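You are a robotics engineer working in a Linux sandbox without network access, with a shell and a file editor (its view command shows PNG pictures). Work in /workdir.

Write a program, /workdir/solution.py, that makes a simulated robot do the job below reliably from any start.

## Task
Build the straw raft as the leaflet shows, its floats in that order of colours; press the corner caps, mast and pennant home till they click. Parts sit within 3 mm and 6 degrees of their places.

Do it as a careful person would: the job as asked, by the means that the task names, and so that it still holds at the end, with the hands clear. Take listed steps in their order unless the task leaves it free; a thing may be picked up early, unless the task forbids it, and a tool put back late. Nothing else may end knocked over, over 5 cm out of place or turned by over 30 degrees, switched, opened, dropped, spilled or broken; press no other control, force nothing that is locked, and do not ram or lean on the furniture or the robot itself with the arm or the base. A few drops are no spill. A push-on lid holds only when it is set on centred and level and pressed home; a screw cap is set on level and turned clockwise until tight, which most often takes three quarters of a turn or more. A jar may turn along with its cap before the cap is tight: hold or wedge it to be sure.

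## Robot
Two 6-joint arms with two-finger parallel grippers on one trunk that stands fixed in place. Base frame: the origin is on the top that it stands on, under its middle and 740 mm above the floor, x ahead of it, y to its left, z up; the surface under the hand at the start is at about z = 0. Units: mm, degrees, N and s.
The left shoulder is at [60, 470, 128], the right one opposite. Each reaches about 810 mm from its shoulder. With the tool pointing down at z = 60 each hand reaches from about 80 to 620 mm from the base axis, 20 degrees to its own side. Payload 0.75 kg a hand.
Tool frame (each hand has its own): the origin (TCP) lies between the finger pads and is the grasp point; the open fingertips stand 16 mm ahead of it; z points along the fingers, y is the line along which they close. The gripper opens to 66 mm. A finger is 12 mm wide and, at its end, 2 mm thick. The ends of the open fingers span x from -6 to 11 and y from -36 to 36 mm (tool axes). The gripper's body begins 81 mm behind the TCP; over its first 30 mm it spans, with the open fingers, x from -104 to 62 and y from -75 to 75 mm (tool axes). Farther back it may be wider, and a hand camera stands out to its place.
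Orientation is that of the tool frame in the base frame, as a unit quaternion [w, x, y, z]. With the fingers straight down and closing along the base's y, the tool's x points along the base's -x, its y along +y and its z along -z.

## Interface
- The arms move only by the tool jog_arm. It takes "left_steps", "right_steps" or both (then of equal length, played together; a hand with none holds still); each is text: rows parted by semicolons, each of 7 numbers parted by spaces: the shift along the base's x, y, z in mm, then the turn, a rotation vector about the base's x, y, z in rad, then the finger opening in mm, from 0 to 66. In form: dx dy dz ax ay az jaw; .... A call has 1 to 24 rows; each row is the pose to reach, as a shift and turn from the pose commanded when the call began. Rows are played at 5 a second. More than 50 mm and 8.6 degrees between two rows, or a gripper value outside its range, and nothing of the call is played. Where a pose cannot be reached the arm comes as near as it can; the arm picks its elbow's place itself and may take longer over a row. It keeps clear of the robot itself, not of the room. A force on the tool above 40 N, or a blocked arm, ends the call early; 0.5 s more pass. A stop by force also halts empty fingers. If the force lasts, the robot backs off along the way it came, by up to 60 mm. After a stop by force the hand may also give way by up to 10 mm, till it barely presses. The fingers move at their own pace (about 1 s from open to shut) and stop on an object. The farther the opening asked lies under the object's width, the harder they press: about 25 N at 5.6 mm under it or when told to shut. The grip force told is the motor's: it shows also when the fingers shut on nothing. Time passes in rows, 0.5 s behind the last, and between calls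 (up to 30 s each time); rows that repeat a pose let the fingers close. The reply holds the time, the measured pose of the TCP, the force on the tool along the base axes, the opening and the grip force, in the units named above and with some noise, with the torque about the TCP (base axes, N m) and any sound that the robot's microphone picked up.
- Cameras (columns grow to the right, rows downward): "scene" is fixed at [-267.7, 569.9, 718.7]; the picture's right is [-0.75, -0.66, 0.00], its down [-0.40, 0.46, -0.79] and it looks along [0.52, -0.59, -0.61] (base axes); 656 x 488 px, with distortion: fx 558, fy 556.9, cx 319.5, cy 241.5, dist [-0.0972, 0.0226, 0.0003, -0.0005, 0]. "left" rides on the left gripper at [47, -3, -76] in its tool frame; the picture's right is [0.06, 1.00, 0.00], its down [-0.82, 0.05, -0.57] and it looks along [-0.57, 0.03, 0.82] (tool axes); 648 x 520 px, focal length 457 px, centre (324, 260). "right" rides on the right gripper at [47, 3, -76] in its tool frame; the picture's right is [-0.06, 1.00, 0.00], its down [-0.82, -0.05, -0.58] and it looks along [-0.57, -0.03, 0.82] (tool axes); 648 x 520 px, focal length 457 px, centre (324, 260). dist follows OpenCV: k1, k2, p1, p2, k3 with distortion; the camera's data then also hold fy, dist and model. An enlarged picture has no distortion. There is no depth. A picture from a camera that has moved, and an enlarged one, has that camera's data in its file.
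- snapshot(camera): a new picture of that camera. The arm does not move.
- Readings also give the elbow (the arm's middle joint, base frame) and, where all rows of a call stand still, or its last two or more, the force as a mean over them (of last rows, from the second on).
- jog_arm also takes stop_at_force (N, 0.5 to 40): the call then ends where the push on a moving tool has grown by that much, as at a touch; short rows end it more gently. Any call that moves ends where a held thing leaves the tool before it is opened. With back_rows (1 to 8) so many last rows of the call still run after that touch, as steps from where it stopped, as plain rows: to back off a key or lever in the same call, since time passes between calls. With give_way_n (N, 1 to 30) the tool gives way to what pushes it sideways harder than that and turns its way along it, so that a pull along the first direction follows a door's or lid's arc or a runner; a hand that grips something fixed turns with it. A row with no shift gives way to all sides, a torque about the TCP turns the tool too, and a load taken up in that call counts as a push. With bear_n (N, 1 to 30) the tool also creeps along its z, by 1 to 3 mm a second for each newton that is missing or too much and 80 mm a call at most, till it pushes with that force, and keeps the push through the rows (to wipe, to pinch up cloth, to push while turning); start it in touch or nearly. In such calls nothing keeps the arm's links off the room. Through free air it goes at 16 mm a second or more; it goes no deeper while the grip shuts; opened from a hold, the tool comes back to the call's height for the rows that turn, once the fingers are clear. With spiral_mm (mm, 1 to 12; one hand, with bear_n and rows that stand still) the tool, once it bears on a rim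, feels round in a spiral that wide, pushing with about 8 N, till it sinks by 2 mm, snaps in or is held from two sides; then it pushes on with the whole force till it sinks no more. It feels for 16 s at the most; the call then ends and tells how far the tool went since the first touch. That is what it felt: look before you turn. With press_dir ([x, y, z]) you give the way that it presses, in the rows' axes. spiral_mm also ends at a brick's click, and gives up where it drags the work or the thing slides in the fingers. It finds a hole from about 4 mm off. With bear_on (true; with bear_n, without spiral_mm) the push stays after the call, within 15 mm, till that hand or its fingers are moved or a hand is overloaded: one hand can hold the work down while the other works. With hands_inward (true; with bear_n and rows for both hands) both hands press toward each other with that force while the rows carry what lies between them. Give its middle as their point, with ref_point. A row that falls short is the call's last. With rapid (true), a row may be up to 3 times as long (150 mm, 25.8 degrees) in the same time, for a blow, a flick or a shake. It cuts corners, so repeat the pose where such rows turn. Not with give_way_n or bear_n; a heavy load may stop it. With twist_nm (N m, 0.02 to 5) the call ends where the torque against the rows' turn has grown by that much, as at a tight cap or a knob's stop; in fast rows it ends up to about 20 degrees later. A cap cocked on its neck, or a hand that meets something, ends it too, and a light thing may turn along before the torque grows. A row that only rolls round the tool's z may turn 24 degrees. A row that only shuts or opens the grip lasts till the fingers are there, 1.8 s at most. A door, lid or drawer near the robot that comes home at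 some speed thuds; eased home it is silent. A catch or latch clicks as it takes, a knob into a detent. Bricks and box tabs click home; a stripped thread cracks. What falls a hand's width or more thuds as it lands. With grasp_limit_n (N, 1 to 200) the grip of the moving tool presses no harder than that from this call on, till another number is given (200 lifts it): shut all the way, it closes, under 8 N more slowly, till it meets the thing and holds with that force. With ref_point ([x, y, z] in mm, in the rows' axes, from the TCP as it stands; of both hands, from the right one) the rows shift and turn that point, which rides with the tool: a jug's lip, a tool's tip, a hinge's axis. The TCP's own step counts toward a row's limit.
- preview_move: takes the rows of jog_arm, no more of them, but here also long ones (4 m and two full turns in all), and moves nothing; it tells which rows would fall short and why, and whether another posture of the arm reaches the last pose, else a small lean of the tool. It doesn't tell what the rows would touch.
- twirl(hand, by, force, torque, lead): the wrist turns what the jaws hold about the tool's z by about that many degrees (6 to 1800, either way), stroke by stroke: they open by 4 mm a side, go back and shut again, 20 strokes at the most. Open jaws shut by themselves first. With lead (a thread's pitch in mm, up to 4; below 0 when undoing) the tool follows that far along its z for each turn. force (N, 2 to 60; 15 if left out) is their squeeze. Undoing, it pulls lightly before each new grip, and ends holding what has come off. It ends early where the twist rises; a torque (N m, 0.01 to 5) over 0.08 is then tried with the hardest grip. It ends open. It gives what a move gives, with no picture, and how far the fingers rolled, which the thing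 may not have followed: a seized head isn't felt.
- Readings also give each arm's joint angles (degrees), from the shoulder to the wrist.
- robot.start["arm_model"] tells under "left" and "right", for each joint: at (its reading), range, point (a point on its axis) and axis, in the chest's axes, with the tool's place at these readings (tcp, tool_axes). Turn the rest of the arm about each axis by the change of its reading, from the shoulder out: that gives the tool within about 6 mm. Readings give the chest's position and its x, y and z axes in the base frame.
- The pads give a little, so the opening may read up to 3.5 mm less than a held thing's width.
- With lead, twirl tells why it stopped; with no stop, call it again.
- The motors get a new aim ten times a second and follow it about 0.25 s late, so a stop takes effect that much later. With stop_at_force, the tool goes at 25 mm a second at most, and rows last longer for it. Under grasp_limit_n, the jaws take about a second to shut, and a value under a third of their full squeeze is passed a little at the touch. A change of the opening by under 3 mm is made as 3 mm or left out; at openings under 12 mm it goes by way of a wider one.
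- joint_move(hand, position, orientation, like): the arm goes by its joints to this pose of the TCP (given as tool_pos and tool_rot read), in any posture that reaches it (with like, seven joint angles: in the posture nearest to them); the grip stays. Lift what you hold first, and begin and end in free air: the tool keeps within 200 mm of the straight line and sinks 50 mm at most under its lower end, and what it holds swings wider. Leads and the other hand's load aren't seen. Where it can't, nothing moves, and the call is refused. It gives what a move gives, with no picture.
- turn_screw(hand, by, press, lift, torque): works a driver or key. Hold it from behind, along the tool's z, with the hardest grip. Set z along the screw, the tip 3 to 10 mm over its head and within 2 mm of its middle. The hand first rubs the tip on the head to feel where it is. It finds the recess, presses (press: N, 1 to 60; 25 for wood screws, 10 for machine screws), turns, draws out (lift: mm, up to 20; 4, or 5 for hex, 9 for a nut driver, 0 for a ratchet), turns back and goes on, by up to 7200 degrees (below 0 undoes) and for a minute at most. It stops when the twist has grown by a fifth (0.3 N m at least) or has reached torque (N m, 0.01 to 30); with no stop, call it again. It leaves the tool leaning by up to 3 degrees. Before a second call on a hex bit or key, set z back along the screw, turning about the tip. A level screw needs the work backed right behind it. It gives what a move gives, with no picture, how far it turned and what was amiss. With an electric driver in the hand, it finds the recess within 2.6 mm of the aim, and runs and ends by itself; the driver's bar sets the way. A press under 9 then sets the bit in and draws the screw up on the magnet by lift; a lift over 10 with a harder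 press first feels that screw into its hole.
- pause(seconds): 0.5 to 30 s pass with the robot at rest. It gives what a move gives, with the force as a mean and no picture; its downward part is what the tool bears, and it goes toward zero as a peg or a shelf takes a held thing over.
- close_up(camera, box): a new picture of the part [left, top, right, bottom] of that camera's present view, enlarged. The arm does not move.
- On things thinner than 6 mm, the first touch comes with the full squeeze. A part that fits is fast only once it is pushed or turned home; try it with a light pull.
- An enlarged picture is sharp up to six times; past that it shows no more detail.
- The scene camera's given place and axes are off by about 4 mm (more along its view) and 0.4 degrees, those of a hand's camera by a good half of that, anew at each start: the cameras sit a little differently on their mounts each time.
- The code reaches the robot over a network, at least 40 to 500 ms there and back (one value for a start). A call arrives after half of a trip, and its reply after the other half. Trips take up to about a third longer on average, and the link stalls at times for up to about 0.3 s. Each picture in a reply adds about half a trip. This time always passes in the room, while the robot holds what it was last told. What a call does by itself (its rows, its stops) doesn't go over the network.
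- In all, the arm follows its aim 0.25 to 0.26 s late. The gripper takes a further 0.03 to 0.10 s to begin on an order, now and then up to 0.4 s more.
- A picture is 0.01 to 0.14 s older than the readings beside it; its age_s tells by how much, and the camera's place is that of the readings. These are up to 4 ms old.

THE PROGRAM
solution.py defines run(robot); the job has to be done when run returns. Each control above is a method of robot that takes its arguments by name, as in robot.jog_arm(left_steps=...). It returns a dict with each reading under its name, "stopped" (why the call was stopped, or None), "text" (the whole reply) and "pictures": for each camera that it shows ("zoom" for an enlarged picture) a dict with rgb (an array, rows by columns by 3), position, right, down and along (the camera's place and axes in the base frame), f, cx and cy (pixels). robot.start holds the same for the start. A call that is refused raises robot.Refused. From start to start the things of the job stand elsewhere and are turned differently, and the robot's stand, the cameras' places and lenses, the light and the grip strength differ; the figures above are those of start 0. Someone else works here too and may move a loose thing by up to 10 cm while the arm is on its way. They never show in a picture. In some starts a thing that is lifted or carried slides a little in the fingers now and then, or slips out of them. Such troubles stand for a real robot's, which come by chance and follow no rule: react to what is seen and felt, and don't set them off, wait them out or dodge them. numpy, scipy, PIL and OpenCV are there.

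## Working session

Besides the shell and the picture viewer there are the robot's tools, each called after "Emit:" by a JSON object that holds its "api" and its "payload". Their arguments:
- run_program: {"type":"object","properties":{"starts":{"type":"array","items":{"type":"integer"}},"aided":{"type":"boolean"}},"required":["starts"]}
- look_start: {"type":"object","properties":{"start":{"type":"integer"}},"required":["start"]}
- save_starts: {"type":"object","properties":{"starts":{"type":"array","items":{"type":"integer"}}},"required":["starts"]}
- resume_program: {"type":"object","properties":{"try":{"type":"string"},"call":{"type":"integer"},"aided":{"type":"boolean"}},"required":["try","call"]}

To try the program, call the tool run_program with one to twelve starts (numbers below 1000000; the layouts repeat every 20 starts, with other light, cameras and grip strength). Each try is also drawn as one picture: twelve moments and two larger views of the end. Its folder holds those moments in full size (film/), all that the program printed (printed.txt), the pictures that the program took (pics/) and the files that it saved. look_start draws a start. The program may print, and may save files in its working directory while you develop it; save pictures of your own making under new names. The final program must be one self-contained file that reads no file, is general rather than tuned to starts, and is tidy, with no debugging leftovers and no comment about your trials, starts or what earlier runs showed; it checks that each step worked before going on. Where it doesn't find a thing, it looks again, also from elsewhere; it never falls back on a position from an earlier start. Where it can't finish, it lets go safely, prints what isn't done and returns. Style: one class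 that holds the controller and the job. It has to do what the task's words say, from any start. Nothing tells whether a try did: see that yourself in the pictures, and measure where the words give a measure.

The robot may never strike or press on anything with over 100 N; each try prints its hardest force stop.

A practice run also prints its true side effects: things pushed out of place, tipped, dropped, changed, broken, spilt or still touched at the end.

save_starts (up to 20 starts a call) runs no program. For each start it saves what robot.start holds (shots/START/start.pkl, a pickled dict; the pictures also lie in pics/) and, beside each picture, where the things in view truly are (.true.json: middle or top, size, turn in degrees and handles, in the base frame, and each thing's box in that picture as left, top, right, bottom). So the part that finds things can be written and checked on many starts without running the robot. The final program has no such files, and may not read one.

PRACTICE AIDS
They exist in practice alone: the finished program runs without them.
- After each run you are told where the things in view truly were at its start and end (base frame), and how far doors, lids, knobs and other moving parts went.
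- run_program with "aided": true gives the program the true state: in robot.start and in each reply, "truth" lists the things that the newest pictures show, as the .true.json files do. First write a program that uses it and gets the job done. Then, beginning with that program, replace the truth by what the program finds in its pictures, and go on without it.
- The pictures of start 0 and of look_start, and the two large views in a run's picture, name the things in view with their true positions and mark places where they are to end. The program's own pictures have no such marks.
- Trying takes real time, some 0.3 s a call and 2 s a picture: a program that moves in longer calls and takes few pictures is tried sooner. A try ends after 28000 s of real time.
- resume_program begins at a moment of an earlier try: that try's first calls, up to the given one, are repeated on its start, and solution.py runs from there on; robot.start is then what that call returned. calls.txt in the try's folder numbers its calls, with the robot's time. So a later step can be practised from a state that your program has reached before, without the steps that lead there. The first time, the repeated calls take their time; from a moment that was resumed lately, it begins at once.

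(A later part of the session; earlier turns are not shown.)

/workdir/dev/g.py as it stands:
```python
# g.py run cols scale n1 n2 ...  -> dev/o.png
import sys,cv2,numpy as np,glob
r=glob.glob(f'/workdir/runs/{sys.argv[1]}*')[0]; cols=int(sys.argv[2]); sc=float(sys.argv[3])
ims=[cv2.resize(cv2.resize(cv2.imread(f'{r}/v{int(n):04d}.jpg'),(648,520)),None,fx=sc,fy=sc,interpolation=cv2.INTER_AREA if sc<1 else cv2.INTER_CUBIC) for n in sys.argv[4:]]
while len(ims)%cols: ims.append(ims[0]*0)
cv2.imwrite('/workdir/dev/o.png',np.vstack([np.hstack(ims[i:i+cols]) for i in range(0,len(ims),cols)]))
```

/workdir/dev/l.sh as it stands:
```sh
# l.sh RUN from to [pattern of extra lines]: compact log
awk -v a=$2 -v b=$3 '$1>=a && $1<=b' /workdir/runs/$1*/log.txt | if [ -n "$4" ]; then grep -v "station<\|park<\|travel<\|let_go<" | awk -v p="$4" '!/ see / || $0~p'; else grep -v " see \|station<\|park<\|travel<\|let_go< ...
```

Emit:
{"api": "run_program", "payload": {"starts": [57,45,46,48,51,54,43,41]}}

```text
start 57: the program ran to its end; ended at 1030 s after 852 calls; force stops 0; side effects: none; picture: runs/023_start57/film.png
truly, at the start (base frame, mm): red float middle [245.0, 300.0, 23.0], turned -90.0 degrees; yellow float middle [331.0, 300.0, 23.0], turned -90.0 degrees; blue float middle [202.0, 300.0, 23.0], turned -90.0 degrees; blue float middle [374.0, 300.0, 23.0], turned -90.0 degrees; yellow float middle [417.0, 300.0, 23.0], turned -90.0 degrees; red float middle [288.0, 300.0, 23.0], turned -90.0 degrees; green clamp bar middle [335.0, -105.0, 27.0], turned -90.0 degrees; green clamp bar middle [335.0, -155.0, 27.0], turned -90.0 degrees; brown deck middle [276.0, -341.0, 11.0], turned 2.0 degrees; orange life ring middle [196.0, -265.0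, 15.0], turned -70.0 degrees; striped sail middle [385.0, -280.0, 54.0], turned 0.0 degrees; black corner cap middle [195.0, 48.0, 18.0], turned 147.0 degrees; black corner cap middle [186.0, -155.0, 18.0], turned 123.0 degrees; black corner cap middle [159.0, 91.0, 9.0], turned 12.0 degrees; black corner cap middle [141.0, -107.0, 9.0], turned -69.0 degrees; purple mast middle [290.0, -285.0, 84.0], turned -90.0 degrees
truly, at the end (base frame, mm): red float middle [394.0, 53.0, 23.0], turned -90.0 degrees; yellow float middle [368.0, 53.0, 23.0], turned 90.0 degrees; blue float middle [316.0, 53.0, 23.0], turned -90.0 degrees; blue float middle [343.0, 53.0, 23.0], turned -89.0 degrees; yellow float middle [291.0, 53.0, 23.0], turned -90.0 degrees; red float middle [265.0, 52.0, 23.0], turned -90.0 degrees; green clamp bar middle [329.0, 143.0, 40.0], turned -90.0 degrees; green clamp bar middle [330.0, -39.0, 40.0], turned -90.0 degrees; brown deck middle [330.0, 51.0, 49.0], turned -90.0 degrees; orange life ring middle [330.0, 97.0, 49.0], turned -45.0 degrees; striped sail middle [330.0, 27.0, 125.0], turned 89.0 degrees; black corner cap middle [416.0, 143.0, 47.0], turned 172.0 degrees; black corner cap middle [417.0, -39.0, 47.0], turned 106.0 degrees; black corner cap middle [242.0, 143.0, 47.0], turned -31.0 degrees; black corner cap middle [243.0, -39.0, 47.0], turned -82.0 degrees; purple mast middle [330.0, 26.0, 119.0], turned -99.0 degrees
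383 the bar caught 17 mm above its seat. | 852 The raft is built. | cpu 49

start 45: the program ran to its end; ended at 980 s after 914 calls; force stops 0; side effects: none; picture: runs/023_start45/film.png
truly, at the start (base frame, mm): red float middle [195.0, 250.0, 23.0], turned -90.0 degrees; yellow float middle [281.0, 250.0, 23.0], turned -90.0 degrees; blue float middle [152.0, 250.0, 23.0], turned -90.0 degrees; blue float middle [324.0, 250.0, 23.0], turned -90.0 degrees; yellow float middle [367.0, 250.0, 23.0], turned -90.0 degrees; red float middle [238.0, 250.0, 23.0], turned -90.0 degrees; green clamp bar middle [411.0, -65.0, 10.0], turned 1.0 degrees; green clamp bar middle [285.0, -205.0, 27.0], turned -90.0 degrees; brown deck middle [315.0, -400.0, 11.0], turned 173.0 degrees; orange life ring middle [65.0, -165.0, 6.0], turned 172.0 degrees; striped sail middle [335.0, -330.0, 54.0], turned 0.0 degrees; black corner cap middle [110.0, -60.0, 9.0], turned -33.0 degrees; black corner cap middle [104.0, 208.0, 9.0], turned -105.0 degrees; black corner cap middle [428.0, -267.0, 9.0], turned 21.0 degrees; purple mast middle [240.0, -335.0, 84.0], turned -90.0 degrees; white raft frame middle [280.0, 0.0, 29.0], turned -90.0 degrees
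truly, at the end (base frame, mm): red float middle [344.0, 2.0, 23.0], turned -90.0 degrees; yellow float middle [318.0, 3.0, 23.0], turned -90.0 degrees; blue float middle [292.0, 3.0, 23.0], turned -90.0 degrees; blue float middle [266.0, 2.0, 23.0], turned -90.0 degrees; yellow float middle [239.0, 3.0, 23.0], turned -90.0 degrees; red float middle [214.0, 3.0, 23.0], turned -90.0 degrees; green clamp bar middle [279.0, 93.0, 40.0], turned 90.0 degrees; green clamp bar middle [278.0, -89.0, 40.0], turned -90.0 degrees; brown deck middle [278.0, 1.0, 49.0], turned -90.0 degrees; orange life ring middle [277.0, 45.0, 49.0], turned 161.0 degrees; striped sail middle [277.0, -24.0, 125.0], turned 86.0 degrees; black corner cap middle [365.0, -89.0, 47.0], turned 21.0 degrees; black corner cap middle [366.0, 93.0, 47.0], turned -72.0 degrees; black corner cap middle [191.0, -89.0, 47.0], turned -104.0 degrees; black corner cap middle [192.0, 93.0, 47.0], turned -154.0 degrees; purple mast middle [277.0, -24.0, 119.0], turned 130.0 degrees
402 the cap is no longer where it was. | 914 The raft is built. | cpu 66

start 46: the program ran to its end; ended at 895 s after 838 calls; force stops 0; side effects: none; picture: runs/023_start46/film.png
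truly, at the start (base frame, mm): red float middle [195.0, 250.0, 23.0], turned -90.0 degrees; yellow float middle [281.0, 250.0, 23.0], turned -90.0 degrees; blue float middle [152.0, 250.0, 23.0], turned -90.0 degrees; blue float middle [324.0, 250.0, 23.0], turned -90.0 degrees; yellow float middle [367.0, 250.0, 23.0], turned -90.0 degrees; red float middle [238.0, 250.0, 23.0], turned -90.0 degrees; green clamp bar middle [285.0, -155.0, 27.0], turned -90.0 degrees; green clamp bar middle [285.0, -205.0, 27.0], turned -90.0 degrees; brown deck middle [285.0, -268.0, 28.0], turned 0.0 degrees; orange life ring middle [440.0, -275.0, 6.0], turned 70.0 degrees; striped sail middle [335.0, -330.0, 54.0], turned 0.0 degrees; black corner cap middle [110.0, 136.0, 8.0], turned 92.0 degrees; black corner cap middle [155.0, -117.0, 18.0], turned 30.0 degrees; black corner cap middle [412.0, 92.0, 9.0], turned -84.0 degrees; purple mast middle [240.0, -335.0, 84.0], turned -90.0 degrees; pink pennant middle [150.0, -254.0, 21.0], turned -90.0 degrees
truly, at the end (base frame, mm): red float middle [344.0, 2.0, 23.0], turned -90.0 degrees; yellow float middle [319.0, 1.0, 23.0], turned -90.0 degrees; blue float middle [293.0, 1.0, 23.0], turned -90.0 degrees; blue float middle [266.0, 2.0, 23.0], turned -90.0 degrees; yellow float middle [240.0, 1.0, 23.0], turned -90.0 degrees; red float middle [215.0, 2.0, 23.0], turned -90.0 degrees; green clamp bar middle [279.0, -90.0, 40.0], turned -90.0 degrees; green clamp bar middle [280.0, 92.0, 40.0], turned 90.0 degrees; brown deck middle [279.0, 0.0, 49.0], turned -90.0 degrees; orange life ring middle [280.0, 46.0, 49.0], turned 46.0 degrees; striped sail middle [279.0, -24.0, 125.0], turned 91.0 degrees; black corner cap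 middle [193.0, -90.0, 47.0], turned 139.0 degrees; black corner cap middle [367.0, 92.0, 47.0], turned -36.0 degrees; black corner cap middle [367.0, -90.0, 47.0], turned 42.0 degrees; black corner cap middle [193.0, 92.0, 47.0], turned 21.0 degrees; purple mast middle [279.0, -25.0, 119.0], turned 135.0 degrees
838 The raft is built. | cpu 53

start 48: the program ran to its end; ended at 1116 s after 1017 calls; force stops 0; side effects: none; picture: runs/023_start48/film.png
truly, at the start (base frame, mm): red float middle [295.0, 250.0, 23.0], turned -90.0 degrees; yellow float middle [381.0, 250.0, 23.0], turned -90.0 degrees; blue float middle [252.0, 250.0, 23.0], turned -90.0 degrees; blue float middle [424.0, 250.0, 23.0], turned -90.0 degrees; yellow float middle [467.0, 250.0, 23.0], turned -90.0 degrees; red float middle [338.0, 250.0, 23.0], turned -90.0 degrees; green clamp bar middle [385.0, -155.0, 27.0], turned -90.0 degrees; green clamp bar middle [522.0, -268.0, 20.0], turned 96.0 degrees; brown deck middle [386.0, -417.0, 11.0], turned -8.0 degrees; striped sail middle [435.0, -330.0, 54.0], turned 0.0 degrees; black corner cap middle [512.0, 147.0, 9.0], turned 54.0 degrees; black corner cap middle [200.0, 193.0, 9.0], turned -24.0 degrees; black corner cap middle [211.0, -306.0, 9.0], turned -147.0 degrees; black corner cap middle [518.0, -2.0, 9.0], turned -2.0 degrees; purple mast middle [340.0, -335.0, 84.0], turned -90.0 degrees; pink pennant middle [250.0, -254.0, 21.0], turned -90.0 degrees
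truly, at the end (base frame, mm): red float middle [315.0, 0.0, 23.0], turned -90.0 degrees; yellow float middle [342.0, 1.0, 23.0], turned -90.0 degrees; blue float middle [394.0, 0.0, 23.0], turned 90.0 degrees; blue float middle [367.0, 1.0, 23.0], turned -90.0 degrees; yellow float middle [419.0, 1.0, 23.0], turned -90.0 degrees; red float middle [445.0, 0.0, 23.0], turned -90.0 degrees; green clamp bar middle [380.0, 91.0, 40.0], turned -90.0 degrees; green clamp bar middle [380.0, -91.0, 40.0], turned 90.0 degrees; brown deck middle [379.0, -1.0, 49.0], turned -90.0 degrees; orange life ring middle [380.0, 44.0, 49.0], turned 113.0 degrees; striped sail middle [379.0, -25.0, 125.0], turned 89.0 degrees; black corner cap middle [293.0, 91.0, 47.0], turned 148.0 degrees; black corner cap middle [467.0, 92.0, 47.0], turned -19.0 degrees; black corner cap middle [294.0, -91.0, 47.0], turned -122.0 degrees; black corner cap middle [468.0, -90.0, 47.0], turned -28.0 degrees; purple mast middle [379.0, -26.0, 119.0], turned -90.0 degrees
393 no grip takes the bar to its place. | 556 the cap has not clicked. | 579 the cap has not clicked. | 1017 The raft is built. | cpu 64

start 51: the program ran to its end; ended at 879 s after 807 calls; force stops 0; side effects: raft deck is still touched; picture: runs/023_start51/film.png
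truly, at the start (base frame, mm): red float middle [295.0, 350.0, 23.0], turned -90.0 degrees; yellow float middle [381.0, 350.0, 23.0], turned -90.0 degrees; blue float middle [252.0, 350.0, 23.0], turned -90.0 degrees; blue float middle [424.0, 350.0, 23.0], turned -90.0 degrees; yellow float middle [467.0, 350.0, 23.0], turned -90.0 degrees; red float middle [338.0, 350.0, 23.0], turned -90.0 degrees; green clamp bar middle [385.0, -55.0, 27.0], turned -90.0 degrees; green clamp bar middle [396.0, -131.0, 27.0], turned 67.0 degrees; brown deck middle [276.0, -305.0, 11.0], turned -7.0 degrees; orange life ring middle [97.0, -187.0, 6.0], turned 163.0 degrees; striped sail middle [435.0, -230.0, 54.0], turned 0.0 degrees; black corner cap middle [518.0, 294.0, 9.0], turned -91.0 degrees; black corner cap middle [517.0, 193.0, 9.0], turned 179.0 degrees; black corner cap middle [212.0, -53.0, 9.0], turned 144.0 degrees; black corner cap middle [170.0, -125.0, 9.0], turned 129.0 degrees; purple mast middle [340.0, -235.0, 84.0], turned -90.0 degrees
truly, at the end (base frame, mm): red float middle [316.0, 100.0, 23.0], turned -90.0 degrees; yellow float middle [342.0, 100.0, 23.0], turned -90.0 degrees; blue float middle [394.0, 100.0, 23.0], turned -90.0 degrees; blue float middle [368.0, 100.0, 23.0], turned -90.0 degrees; yellow float middle [419.0, 101.0, 23.0], turned -90.0 degrees; red float middle [446.0, 100.0, 23.0], turned -90.0 degrees; green clamp bar middle [381.0, 192.0, 40.0], turned 90.0 degrees; green clamp bar middle [380.0, 10.0, 40.0], turned 90.0 degrees; brown deck middle [380.0, 122.0, 82.0], turned 89.0 degrees; orange life ring middle [97.0, -187.0, 6.0], turned 163.0 degrees; striped sail middle [435.0, -230.0, 54.0], turned 0.0 degrees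; black corner cap middle [467.0, 9.0, 47.0], turned -113.0 degrees; black corner cap middle [468.0, 191.0, 47.0], turned 121.0 degrees; black corner cap middle [293.0, 9.0, 47.0], turned 116.0 degrees; purple mast middle [340.0, -235.0, 84.0], turned -90.0 degrees; pink pennant middle [250.0, -155.0, 21.0], turned -90.0 degrees
686 the deck sits 4.9 mm and 7 degrees off. | 736 the deck caught 4 mm above its seat. | 773 the deck caught 5 mm above its seat. | 806 the deck caught 5 mm above its seat. | 806 no grip takes the deck to its place. | 806 no grip takes the deck to its place. | 806 no grip takes the deck to its place. | 806 no grip takes the deck to its place. | 806 no grip takes the deck to its place. | 806 no grip takes the deck to its place. | 806 no grip takes the deck to its place. | 806 no grip takes the deck to its place. | 806 Stopped: the deck would not go in. | 806 Not cleared away: no grip takes the deck to its place. | 807 Not done: deck, ring, mast, sail, pennant. | cpu 66

start 54: the program ran to its end; ended at 889 s after 885 calls; force stops 0; side effects: none; picture: runs/023_start54/film.png
truly, at the start (base frame, mm): red float middle [245.0, 300.0, 23.0], turned -90.0 degrees; yellow float middle [331.0, 300.0, 23.0], turned -90.0 degrees; blue float middle [202.0, 300.0, 23.0], turned -90.0 degrees; blue float middle [374.0, 300.0, 23.0], turned -90.0 degrees; yellow float middle [417.0, 300.0, 23.0], turned -90.0 degrees; red float middle [288.0, 300.0, 23.0], turned -90.0 degrees; green clamp bar middle [335.0, -105.0, 27.0], turned -90.0 degrees; green clamp bar middle [335.0, -155.0, 27.0], turned -90.0 degrees; brown deck middle [410.0, -374.0, 16.0], turned 151.0 degrees; orange life ring middle [162.0, -283.0, 10.0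], turned -136.0 degrees; striped sail middle [385.0, -280.0, 54.0], turned 0.0 degrees; black corner cap middle [104.0, -128.0, 9.0], turned -52.0 degrees; black corner cap middle [155.0, -138.0, 9.0], turned 103.0 degrees; black corner cap middle [151.0, -78.0, 9.0], turned 107.0 degrees; black corner cap middle [177.0, 63.0, 18.0], turned -122.0 degrees; purple mast middle [290.0, -285.0, 84.0], turned -90.0 degrees
truly, at the end (base frame, mm): red float middle [395.0, 50.0, 23.0], turned -90.0 degrees; yellow float middle [369.0, 49.0, 23.0], turned -90.0 degrees; blue float middle [317.0, 49.0, 23.0], turned -90.0 degrees; blue float middle [343.0, 50.0, 23.0], turned -90.0 degrees; yellow float middle [291.0, 49.0, 23.0], turned -90.0 degrees; red float middle [265.0, 50.0, 23.0], turned -90.0 degrees; green clamp bar middle [329.0, 140.0, 40.0], turned -90.0 degrees; green clamp bar middle [330.0, -42.0, 40.0], turned -90.0 degrees; brown deck middle [329.0, 48.0, 49.0], turned -90.0 degrees; orange life ring middle [328.0, 92.0, 49.0], turned 104.0 degrees; striped sail middle [328.0, 23.0, 125.0], turned 91.0 degrees; black corner cap middle [243.0, -42.0, 47.0], turned -67.0 degrees; black corner cap middle [417.0, -41.0, 47.0], turned 84.0 degrees; black corner cap middle [417.0, 141.0, 47.0], turned 160.0 degrees; black corner cap middle [243.0, 140.0, 47.0], turned -113.0 degrees; purple mast middle [329.0, 23.0, 119.0], turned -92.0 degrees
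816 the sail sits 0.9 mm and 21 degrees off. | 885 The raft is built. | cpu 71

start 43: the program ran to its end; ended at 966 s after 959 calls; force stops 0; side effects: none; picture: runs/023_start43/film.png
truly, at the start (base frame, mm): red float middle [295.0, 250.0, 23.0], turned -90.0 degrees; yellow float middle [381.0, 250.0, 23.0], turned -90.0 degrees; blue float middle [252.0, 250.0, 23.0], turned -90.0 degrees; blue float middle [424.0, 250.0, 23.0], turned -90.0 degrees; yellow float middle [467.0, 250.0, 23.0], turned -90.0 degrees; red float middle [338.0, 250.0, 23.0], turned -90.0 degrees; green clamp bar middle [197.0, -240.0, 10.0], turned -4.0 degrees; green clamp bar middle [311.0, -412.0, 10.0], turned -98.0 degrees; brown deck middle [385.0, -268.0, 28.0], turned 0.0 degrees; orange life ring middle [550.0, -319.0, 6.0], turned -25.0 degrees; striped sail middle [435.0, -330.0, 54.0], turned 0.0 degrees; black corner cap middle [184.0, -32.0, 9.0], turned 111.0 degrees; black corner cap middle [248.0, -110.0, 18.0], turned 54.0 degrees; black corner cap middle [158.0, -108.0, 9.0], turned 6.0 degrees; black corner cap middle [256.0, -314.0, 18.0], turned 177.0 degrees; purple mast middle [340.0, -335.0, 84.0], turned -90.0 degrees
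truly, at the end (base frame, mm): red float middle [313.0, 0.0, 23.0], turned -90.0 degrees; yellow float middle [339.0, -1.0, 23.0], turned -90.0 degrees; blue float middle [365.0, -1.0, 23.0], turned -90.0 degrees; blue float middle [391.0, 0.0, 23.0], turned -90.0 degrees; yellow float middle [417.0, -1.0, 23.0], turned -90.0 degrees; red float middle [444.0, -1.0, 23.0], turned -90.0 degrees; green clamp bar middle [378.0, -92.0, 40.0], turned -90.0 degrees; green clamp bar middle [377.0, 90.0, 40.0], turned -90.0 degrees; brown deck middle [377.0, -2.0, 49.0], turned -90.0 degrees; orange life ring middle [377.0, 42.0, 49.0], turned -59.0 degrees; striped sail middle [377.0, -27.0, 125.0], turned 87.0 degrees; black corner cap middle [291.0, 90.0, 47.0], turned 127.0 degrees; black corner cap middle [291.0, -92.0, 47.0], turned 52.0 degrees; black corner cap middle [465.0, 90.0, 47.0], turned 40.0 degrees; black corner cap middle [465.0, -92.0, 47.0], turned -171.0 degrees; purple mast middle [377.0, -27.0, 119.0], turned -90.0 degrees
631 the cap is no longer where it was. | 959 The raft is built. | cpu 62

start 41: the program ran to its end; ended at 755 s after 713 calls; force stops 0; side effects: raft deck is still touched; picture: runs/023_start41/film.png
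truly, at the start (base frame, mm): red float middle [195.0, 250.0, 23.0], turned -90.0 degrees; yellow float middle [281.0, 250.0, 23.0], turned -90.0 degrees; blue float middle [152.0, 250.0, 23.0], turned -90.0 degrees; blue float middle [324.0, 250.0, 23.0], turned -90.0 degrees; yellow float middle [367.0, 250.0, 23.0], turned -90.0 degrees; red float middle [238.0, 250.0, 23.0], turned -90.0 degrees; green clamp bar middle [125.0, -172.0, 19.0], turned -92.0 degrees; green clamp bar middle [285.0, -205.0, 27.0], turned -90.0 degrees; brown deck middle [300.0, -429.0, 11.0], turned 19.0 degrees; orange life ring middle [77.0, 133.0, 6.0], turned 166.0 degrees; striped sail middle [335.0, -330.0, 54.0], turned 0.0 degrees; black corner cap middle [97.0, -225.0, 9.0], turned 32.0 degrees; black corner cap middle [63.0, -284.0, 9.0], turned 131.0 degrees; black corner cap middle [66.0, -134.0, 9.0], turned 127.0 degrees; black corner cap middle [156.0, -317.0, 18.0], turned -167.0 degrees; purple mast middle [240.0, -335.0, 84.0], turned -90.0 degrees
truly, at the end (base frame, mm): red float middle [346.0, 1.0, 23.0], turned -90.0 degrees; yellow float middle [320.0, 1.0, 23.0], turned -90.0 degrees; blue float middle [294.0, 1.0, 23.0], turned -90.0 degrees; blue float middle [268.0, 1.0, 23.0], turned -90.0 degrees; yellow float middle [242.0, 1.0, 23.0], turned -90.0 degrees; red float middle [216.0, 1.0, 23.0], turned -90.0 degrees; green clamp bar middle [281.0, 92.0, 40.0], turned -90.0 degrees; green clamp bar middle [281.0, -90.0, 40.0], turned -90.0 degrees; brown deck middle [279.0, -11.0, 82.0], turned -90.0 degrees; orange life ring middle [77.0, 133.0, 6.0], turned 166.0 degrees; striped sail middle [335.0, -330.0, 54.0], turned 0.0 degrees; black corner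 cap middle [194.0, 92.0, 47.0], turned 47.0 degrees; black corner cap middle [368.0, -90.0, 47.0], turned 86.0 degrees; black corner cap middle [368.0, 92.0, 47.0], turned 48.0 degrees; black corner cap middle [194.0, -90.0, 47.0], turned -128.0 degrees; purple mast middle [240.0, -335.0, 84.0], turned -90.0 degrees
617 the deck lies the other way round. | 654 the deck caught 14 mm above its seat. | 683 the deck caught 13 mm above its seat. | 712 the deck caught 14 mm above its seat. | 712 no grip takes the deck to its place. | 712 no grip takes the deck to its place. | 712 no grip takes the deck to its place. | 712 no grip takes the deck to its place. | 712 no grip takes the deck to its place. | 712 no grip takes the deck to its place. | 712 no grip takes the deck to its place. | 712 no grip takes the deck to its place. | 712 Stopped: the deck would not go in. | 712 Not cleared away: no grip takes the deck to its place. | 713 Not done: deck, ring, mast, sail, pennant. | cpu 58
```

```bash
cd /workdir; W=200 bash dev/l.sh 023_start51 630 740 "deck" | head -60; grep -a "FOUND deck\|ends deck" runs/023_start51/log.txt | sed 's/  */ /g' | head
```

```text
632 misfit cap [ 0. -0. 0.] 0.0
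632 insert<595 right cap tcp[296 12 115] lean11 w65.9 f[ 3 7 -3]
632 ADVANCE deck
634 see r634 deck n282 m0.72 d[1.3 0.2 1.1][0.3 1.3 0. ] sd0.9>[0.3 0. 0.3][0.2 0.1 0.1]
634 ends deck 0.19-0.20 0.15-0.20
645 ease 0: 62/5.6 39/3.7 28/1.0 20/0.8 16/0.8 13/0.5 11/0.6 8/0.2 7/0.2 4/0.4 1/0.2 -1/0.4
646 grasp<632 right deck k0 tcp[ 267 -294 19] lean31 w44.8 f[0 4 2]
651 see l651 deck n354 m0.72 d[-0.2 -0.4 -1.2][0.4 0.9 0. ] sd1.2>[0.8 0.1 0.7][0.7 0.3 0.1]
652 see r652 deck n249 m0.78 d[0.9 0.1 0.1][ 0.1 -2.3 -0.2] sd1.3>[0.2 0. 0.1][0.1 0.1 0. ]
654 ease 28: 30/1.1s2.4 30/0.9s2.1 27/1.0s2.2
655 see l655 deck n370 m0.67 d[0.1 0.1 0.1][-0. 0.5 0.1] sd0.7>[0.5 0.1 0.5][0.2 0.4 0.1]
660 ease 15: 27/0.6s1.7 22/3.0s0.7 22/0.7 20/0.8 20/1.1s0.7 15/1.0s1.1
673 ease 15: 37/1.4 40/1.7 31/0.9 29/0.3 27/1.3 26/0.8 27/0.5 27/1.3 26/1.6 20/0.9 18/0.5 16/0.2 16/0.2s0.7
681 ease 4: 16/0.2s0.7 15/0.2s0.7 11/0.5 10/0.4s0.7 10/0.4s0.9 9/0.8s1.2 8/1.2s1.4 8/1.7s1.5 2/1.0s1.4
681 ease 2: 2/1.0s1.4
685 see l685 deck n353 m0.88 d[-1.7 0.2 -2. ][-0.3 3.7 -0.1] sd1.3>[0.9 0.1 0.8][0.7 0.4 0.1]
686 see r686 deck n286 m0.83 d[-1.8 -0.3 1.5][-0.4 0.9 0.1] sd0.9>[0.2 0.1 0.2][0.3 0.2 0.1]
686 misfit deck [-4.6 -0.8 1.4] 6.5
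686 insert<647 right deck -> ERR the deck sits 4.9 mm and 7 degrees off tcp[385 80 106] lean33 w65.9 f[ 0 -1 0]
686 SAID Trying again: the deck sits 4.9 mm and 7 degrees off.
686 ADVANCE deck
689 see l689 deck n172 m0.98 d[0.2 0.1 0.7][0.1 0.4 0.1] sd0.9>[0.2 0.1 0.3][0.3 0.3 0.1]
689 ends deck 0.50-0.20 0.30-0.20
699 ease 0: 43/4.3s1.0 32/2.3 27/1.0 20/0.5 15/0.6 13/0.2 10/0.4 7/0.3 6/0.1 3/0.4 -0/0.3
700 grasp<686 left deck k0 tcp[382 113 56] lean3 w44.8 f[-3 3 4]
704 see r704 deck n357 m0.62 d[ 1.2 -0.2 -0.9][-0.7 2.3 -1. ] sd1.2>[0.9 0.2 0.5][0.6 0.2 0.1]
705 MISS l705 frame n132 m0.42
705 see l705 deck n224 m0.73 d[-1.2 0.1 0.1][ 0.8 -2. 0.9] sd1.4>[0.1 0. 0.1][0.2 0.1 0. ]
712 ease 28: 49/3.4 46/2.6s0.9 45/1.1 43/1.3s0.6 35/0.6 31/0.3 30/1.1 27/1.0
713 see r713 deck n368 m0.63 d[ 0.6 0.1 -0.3][-0.1 1.3 -0.3] sd0.6>[0.5 0.1 0.3][0.2 0.2 0.1]
722 ease 15: 27/0.6s1.1 25/0.4 24/0.9 22/0.3 21/0.3 20/0.9 18/0.6 17/0.4 17/1.3s0.7 15/0.4s0.7
731 ease 4: 15/0.4s0.7 14/0.5s0.8 13/0.8s0.9 12/0.8s1.1 9/0.4s1.1 8/0.3s1.1 5/0.4s1.3F8 5/1.1s1.6F10 5/1.8s1.8F15 5/2.3s2.2F16
735 ease 2: 5/2.3s2.2F16 5/2.4s2.6F17 5/2.7s2.9F21 5/2.9s3.3F26 4/3.0s3.5F28
736 insert<701 left deck -> ERR the deck caught 4 mm above its seat tcp[379 117 83] lean13 w44.8 f[ 1 -1 -7]
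736 SAID Trying again: the deck caught 4 mm above its seat.
736 ADVANCE deck
738 see r738 deck n370 m0.63 d[ 0.3 0.1 -0.2][-0.2 3.8 0.8] sd1.2>[0.9 0.2 0.5][0.4 0.2 0.1]
739 MISS l739 frame n135 m0.42
739 see l739 deck n237 m0.72 d[-0.8 -0. 1.4][-0.2 2.6 -0.7] sd1.3>[0.2 0. 0.1][0.2 0.1 0. ]
 8 16 ends deck 0.43-0.18 0.33-0.20
 8 16 FOUND deck [ 273.5 -299.1 11.1] x[-1. 0.1 0. ] z[ 0. -0. 1.]
 27 52 ends deck 0.33-0.20 0.28-0.20
634 695 ends deck 0.19-0.20 0.15-0.20
689 755 ends deck 0.50-0.20 0.30-0.20
```

```bash
cd /workdir && W=200 bash dev/l.sh 023_start41 605 684 "deck" | head -60; grep -a "FOUND deck\|ends deck" runs/023_start41/log.txt | sed 's/  */ /g' | head
```

```text
605 ease 3: 13/0.4 10/0.6 9/0.5 6/0.3 4/0.5
606 ease 2: 4/0.5 1/0.4F7
608 !! heard: snap
610 press 58.7F7 58.5F16 57.6F20 57.6F11 57.6F5
615 misfit cap [0. 0. 0.] 0.0
615 insert<584 right cap tcp[189 -85 115] lean1 w66.0 f[ 1 1 -6]
615 ADVANCE deck
617 see r617 deck n288 m0.86 d[0.4 0.2 0.2][0.2 0.1 0.2] sd0.9>[0.2 0.1 0.3][0.3 0.2 0.1]
617 ends deck 0.30-0.20 0.30+0.20
617 grasp<615 right deck k0 -> ERR the deck lies the other way round tcp[ 256 -436 74] lean10 w66.0 f[0 1 5]
617 SAID Trying again: the deck lies the other way round.
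617 ADVANCE deck
619 see r619 deck n215 m0.88 d[ 3.6 -0. 0.9][ 0.3 -0.5 -0.1] sd2.1>[0.3 0.1 0.6][0.7 0.2 0.1]
619 ends deck 0.28+0.04 0.24-0.20
630 ease 0: 53/2.4 48/1.6 33/1.3 24/0.7 18/0.7 15/0.3 12/0.4 9/0.4 7/0.5 4/0.6 2/0.6 -0/0.7
631 grasp<617 right deck k0 tcp[ 273 -433 17] lean10 w45.0 f[-1 0 3]
637 see l637 deck n349 m0.79 d[ 0.8 -1.2 1.6][ 0.5 -1.8 -0.8] sd1.3>[0.9 0.1 0.6][0.6 0.2 0.1]
638 see r638 deck n180 m0.51 d[ 0.1 0.7 -0.2][-0.8 0.1 -0. ] sd0.9>[0.2 0. 0.2][0.2 0.1 0. ]
642 ease 28: 37/3.7s2.8 34/4.1s1.2 30/1.1 29/1.4 28/1.2s0.7
643 see l643 deck n345 m0.77 d[-0.3 0.4 0. ][0.1 0.3 0.2] sd0.6>[0.5 0.1 0.4][0.3 0.1 0.1]
649 ease 15: 28/1.0s0.9 23/0.1 22/1.3 22/1.8 19/1.0 16/0.2 15/0.6
653 ease 4: 15/0.6 14/0.5F9 14/0.8F13 14/1.0F14 14/1.3F19
654 insert<632 right deck -> ERR the deck caught 14 mm above its seat tcp[280 -4 89] lean12 w45.0 f[ 1 1 -7]
654 SAID Trying again: the deck caught 14 mm above its seat.
654 ADVANCE deck
656 see l656 deck n345 m0.74 d[ 1.7 -0.1 3.1][-0.1 -1.5 0.4] sd1.2>[0.8 0.1 0.5][0.4 0.1 0.1]
657 MISS r657 frame n135 m0.44
657 see r657 deck n181 m1.00 d[-0. 0.1 -4.6][0. 0.3 0.2] sd1.3>[0.2 0.1 0.3][0.2 0.1 0. ]
669 ease 28: 47/2.6s0.8 43/1.1 43/1.6 41/0.4 40/0.2 39/0.5 38/0.7 34/1.0 34/0.7 34/0.9 32/0.1 31/0.7 28/0.4
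670 see l670 deck n347 m0.77 d[ 0. -0.6 0.4][ 0.1 -1.9 -0.5] sd0.6>[0.5 0.1 0.4][0.3 0.1 0.1]
675 ease 15: 29/1.4s1.2 26/1.1 23/1.0 21/0.9 18/0.7 15/0.4
682 ease 4: 15/0.4 14/0.6 13/1.5s0.7 13/2.5s0.9F12 13/2.7s0.8F14 13/2.8s0.9F15 13/2.8s1.3F16 13/2.9s1.5F18
683 insert<654 right deck -> ERR the deck caught 13 mm above its seat tcp[276 -6 73] lean13 w45.0 f[ 0 -1 -6]
683 SAID Trying again: the deck caught 13 mm above its seat.
683 ADVANCE deck
 38 79 ends deck 0.36-0.20 0.21-0.20
 38 79 FOUND deck [ 266.3 -436. 10.7] x[-1. -0.2 0.1] z[0.1 0. 1. ]
 40 83 ends deck 0.25-0.20 0.19-0.20
617 662 ends deck 0.30-0.20 0.30+0.20
619 664 ends deck 0.28+0.04 0.24-0.20
```

```bash
cd /workdir && python3 dev/g.py 023_start51 3 0.8 634 651 652 685 686 704 && cp dev/o.png dev/o2.png; python3 dev/g.py 023_start41 3 0.8 617 619 637 638 656 657
```

```text
(no output)
```

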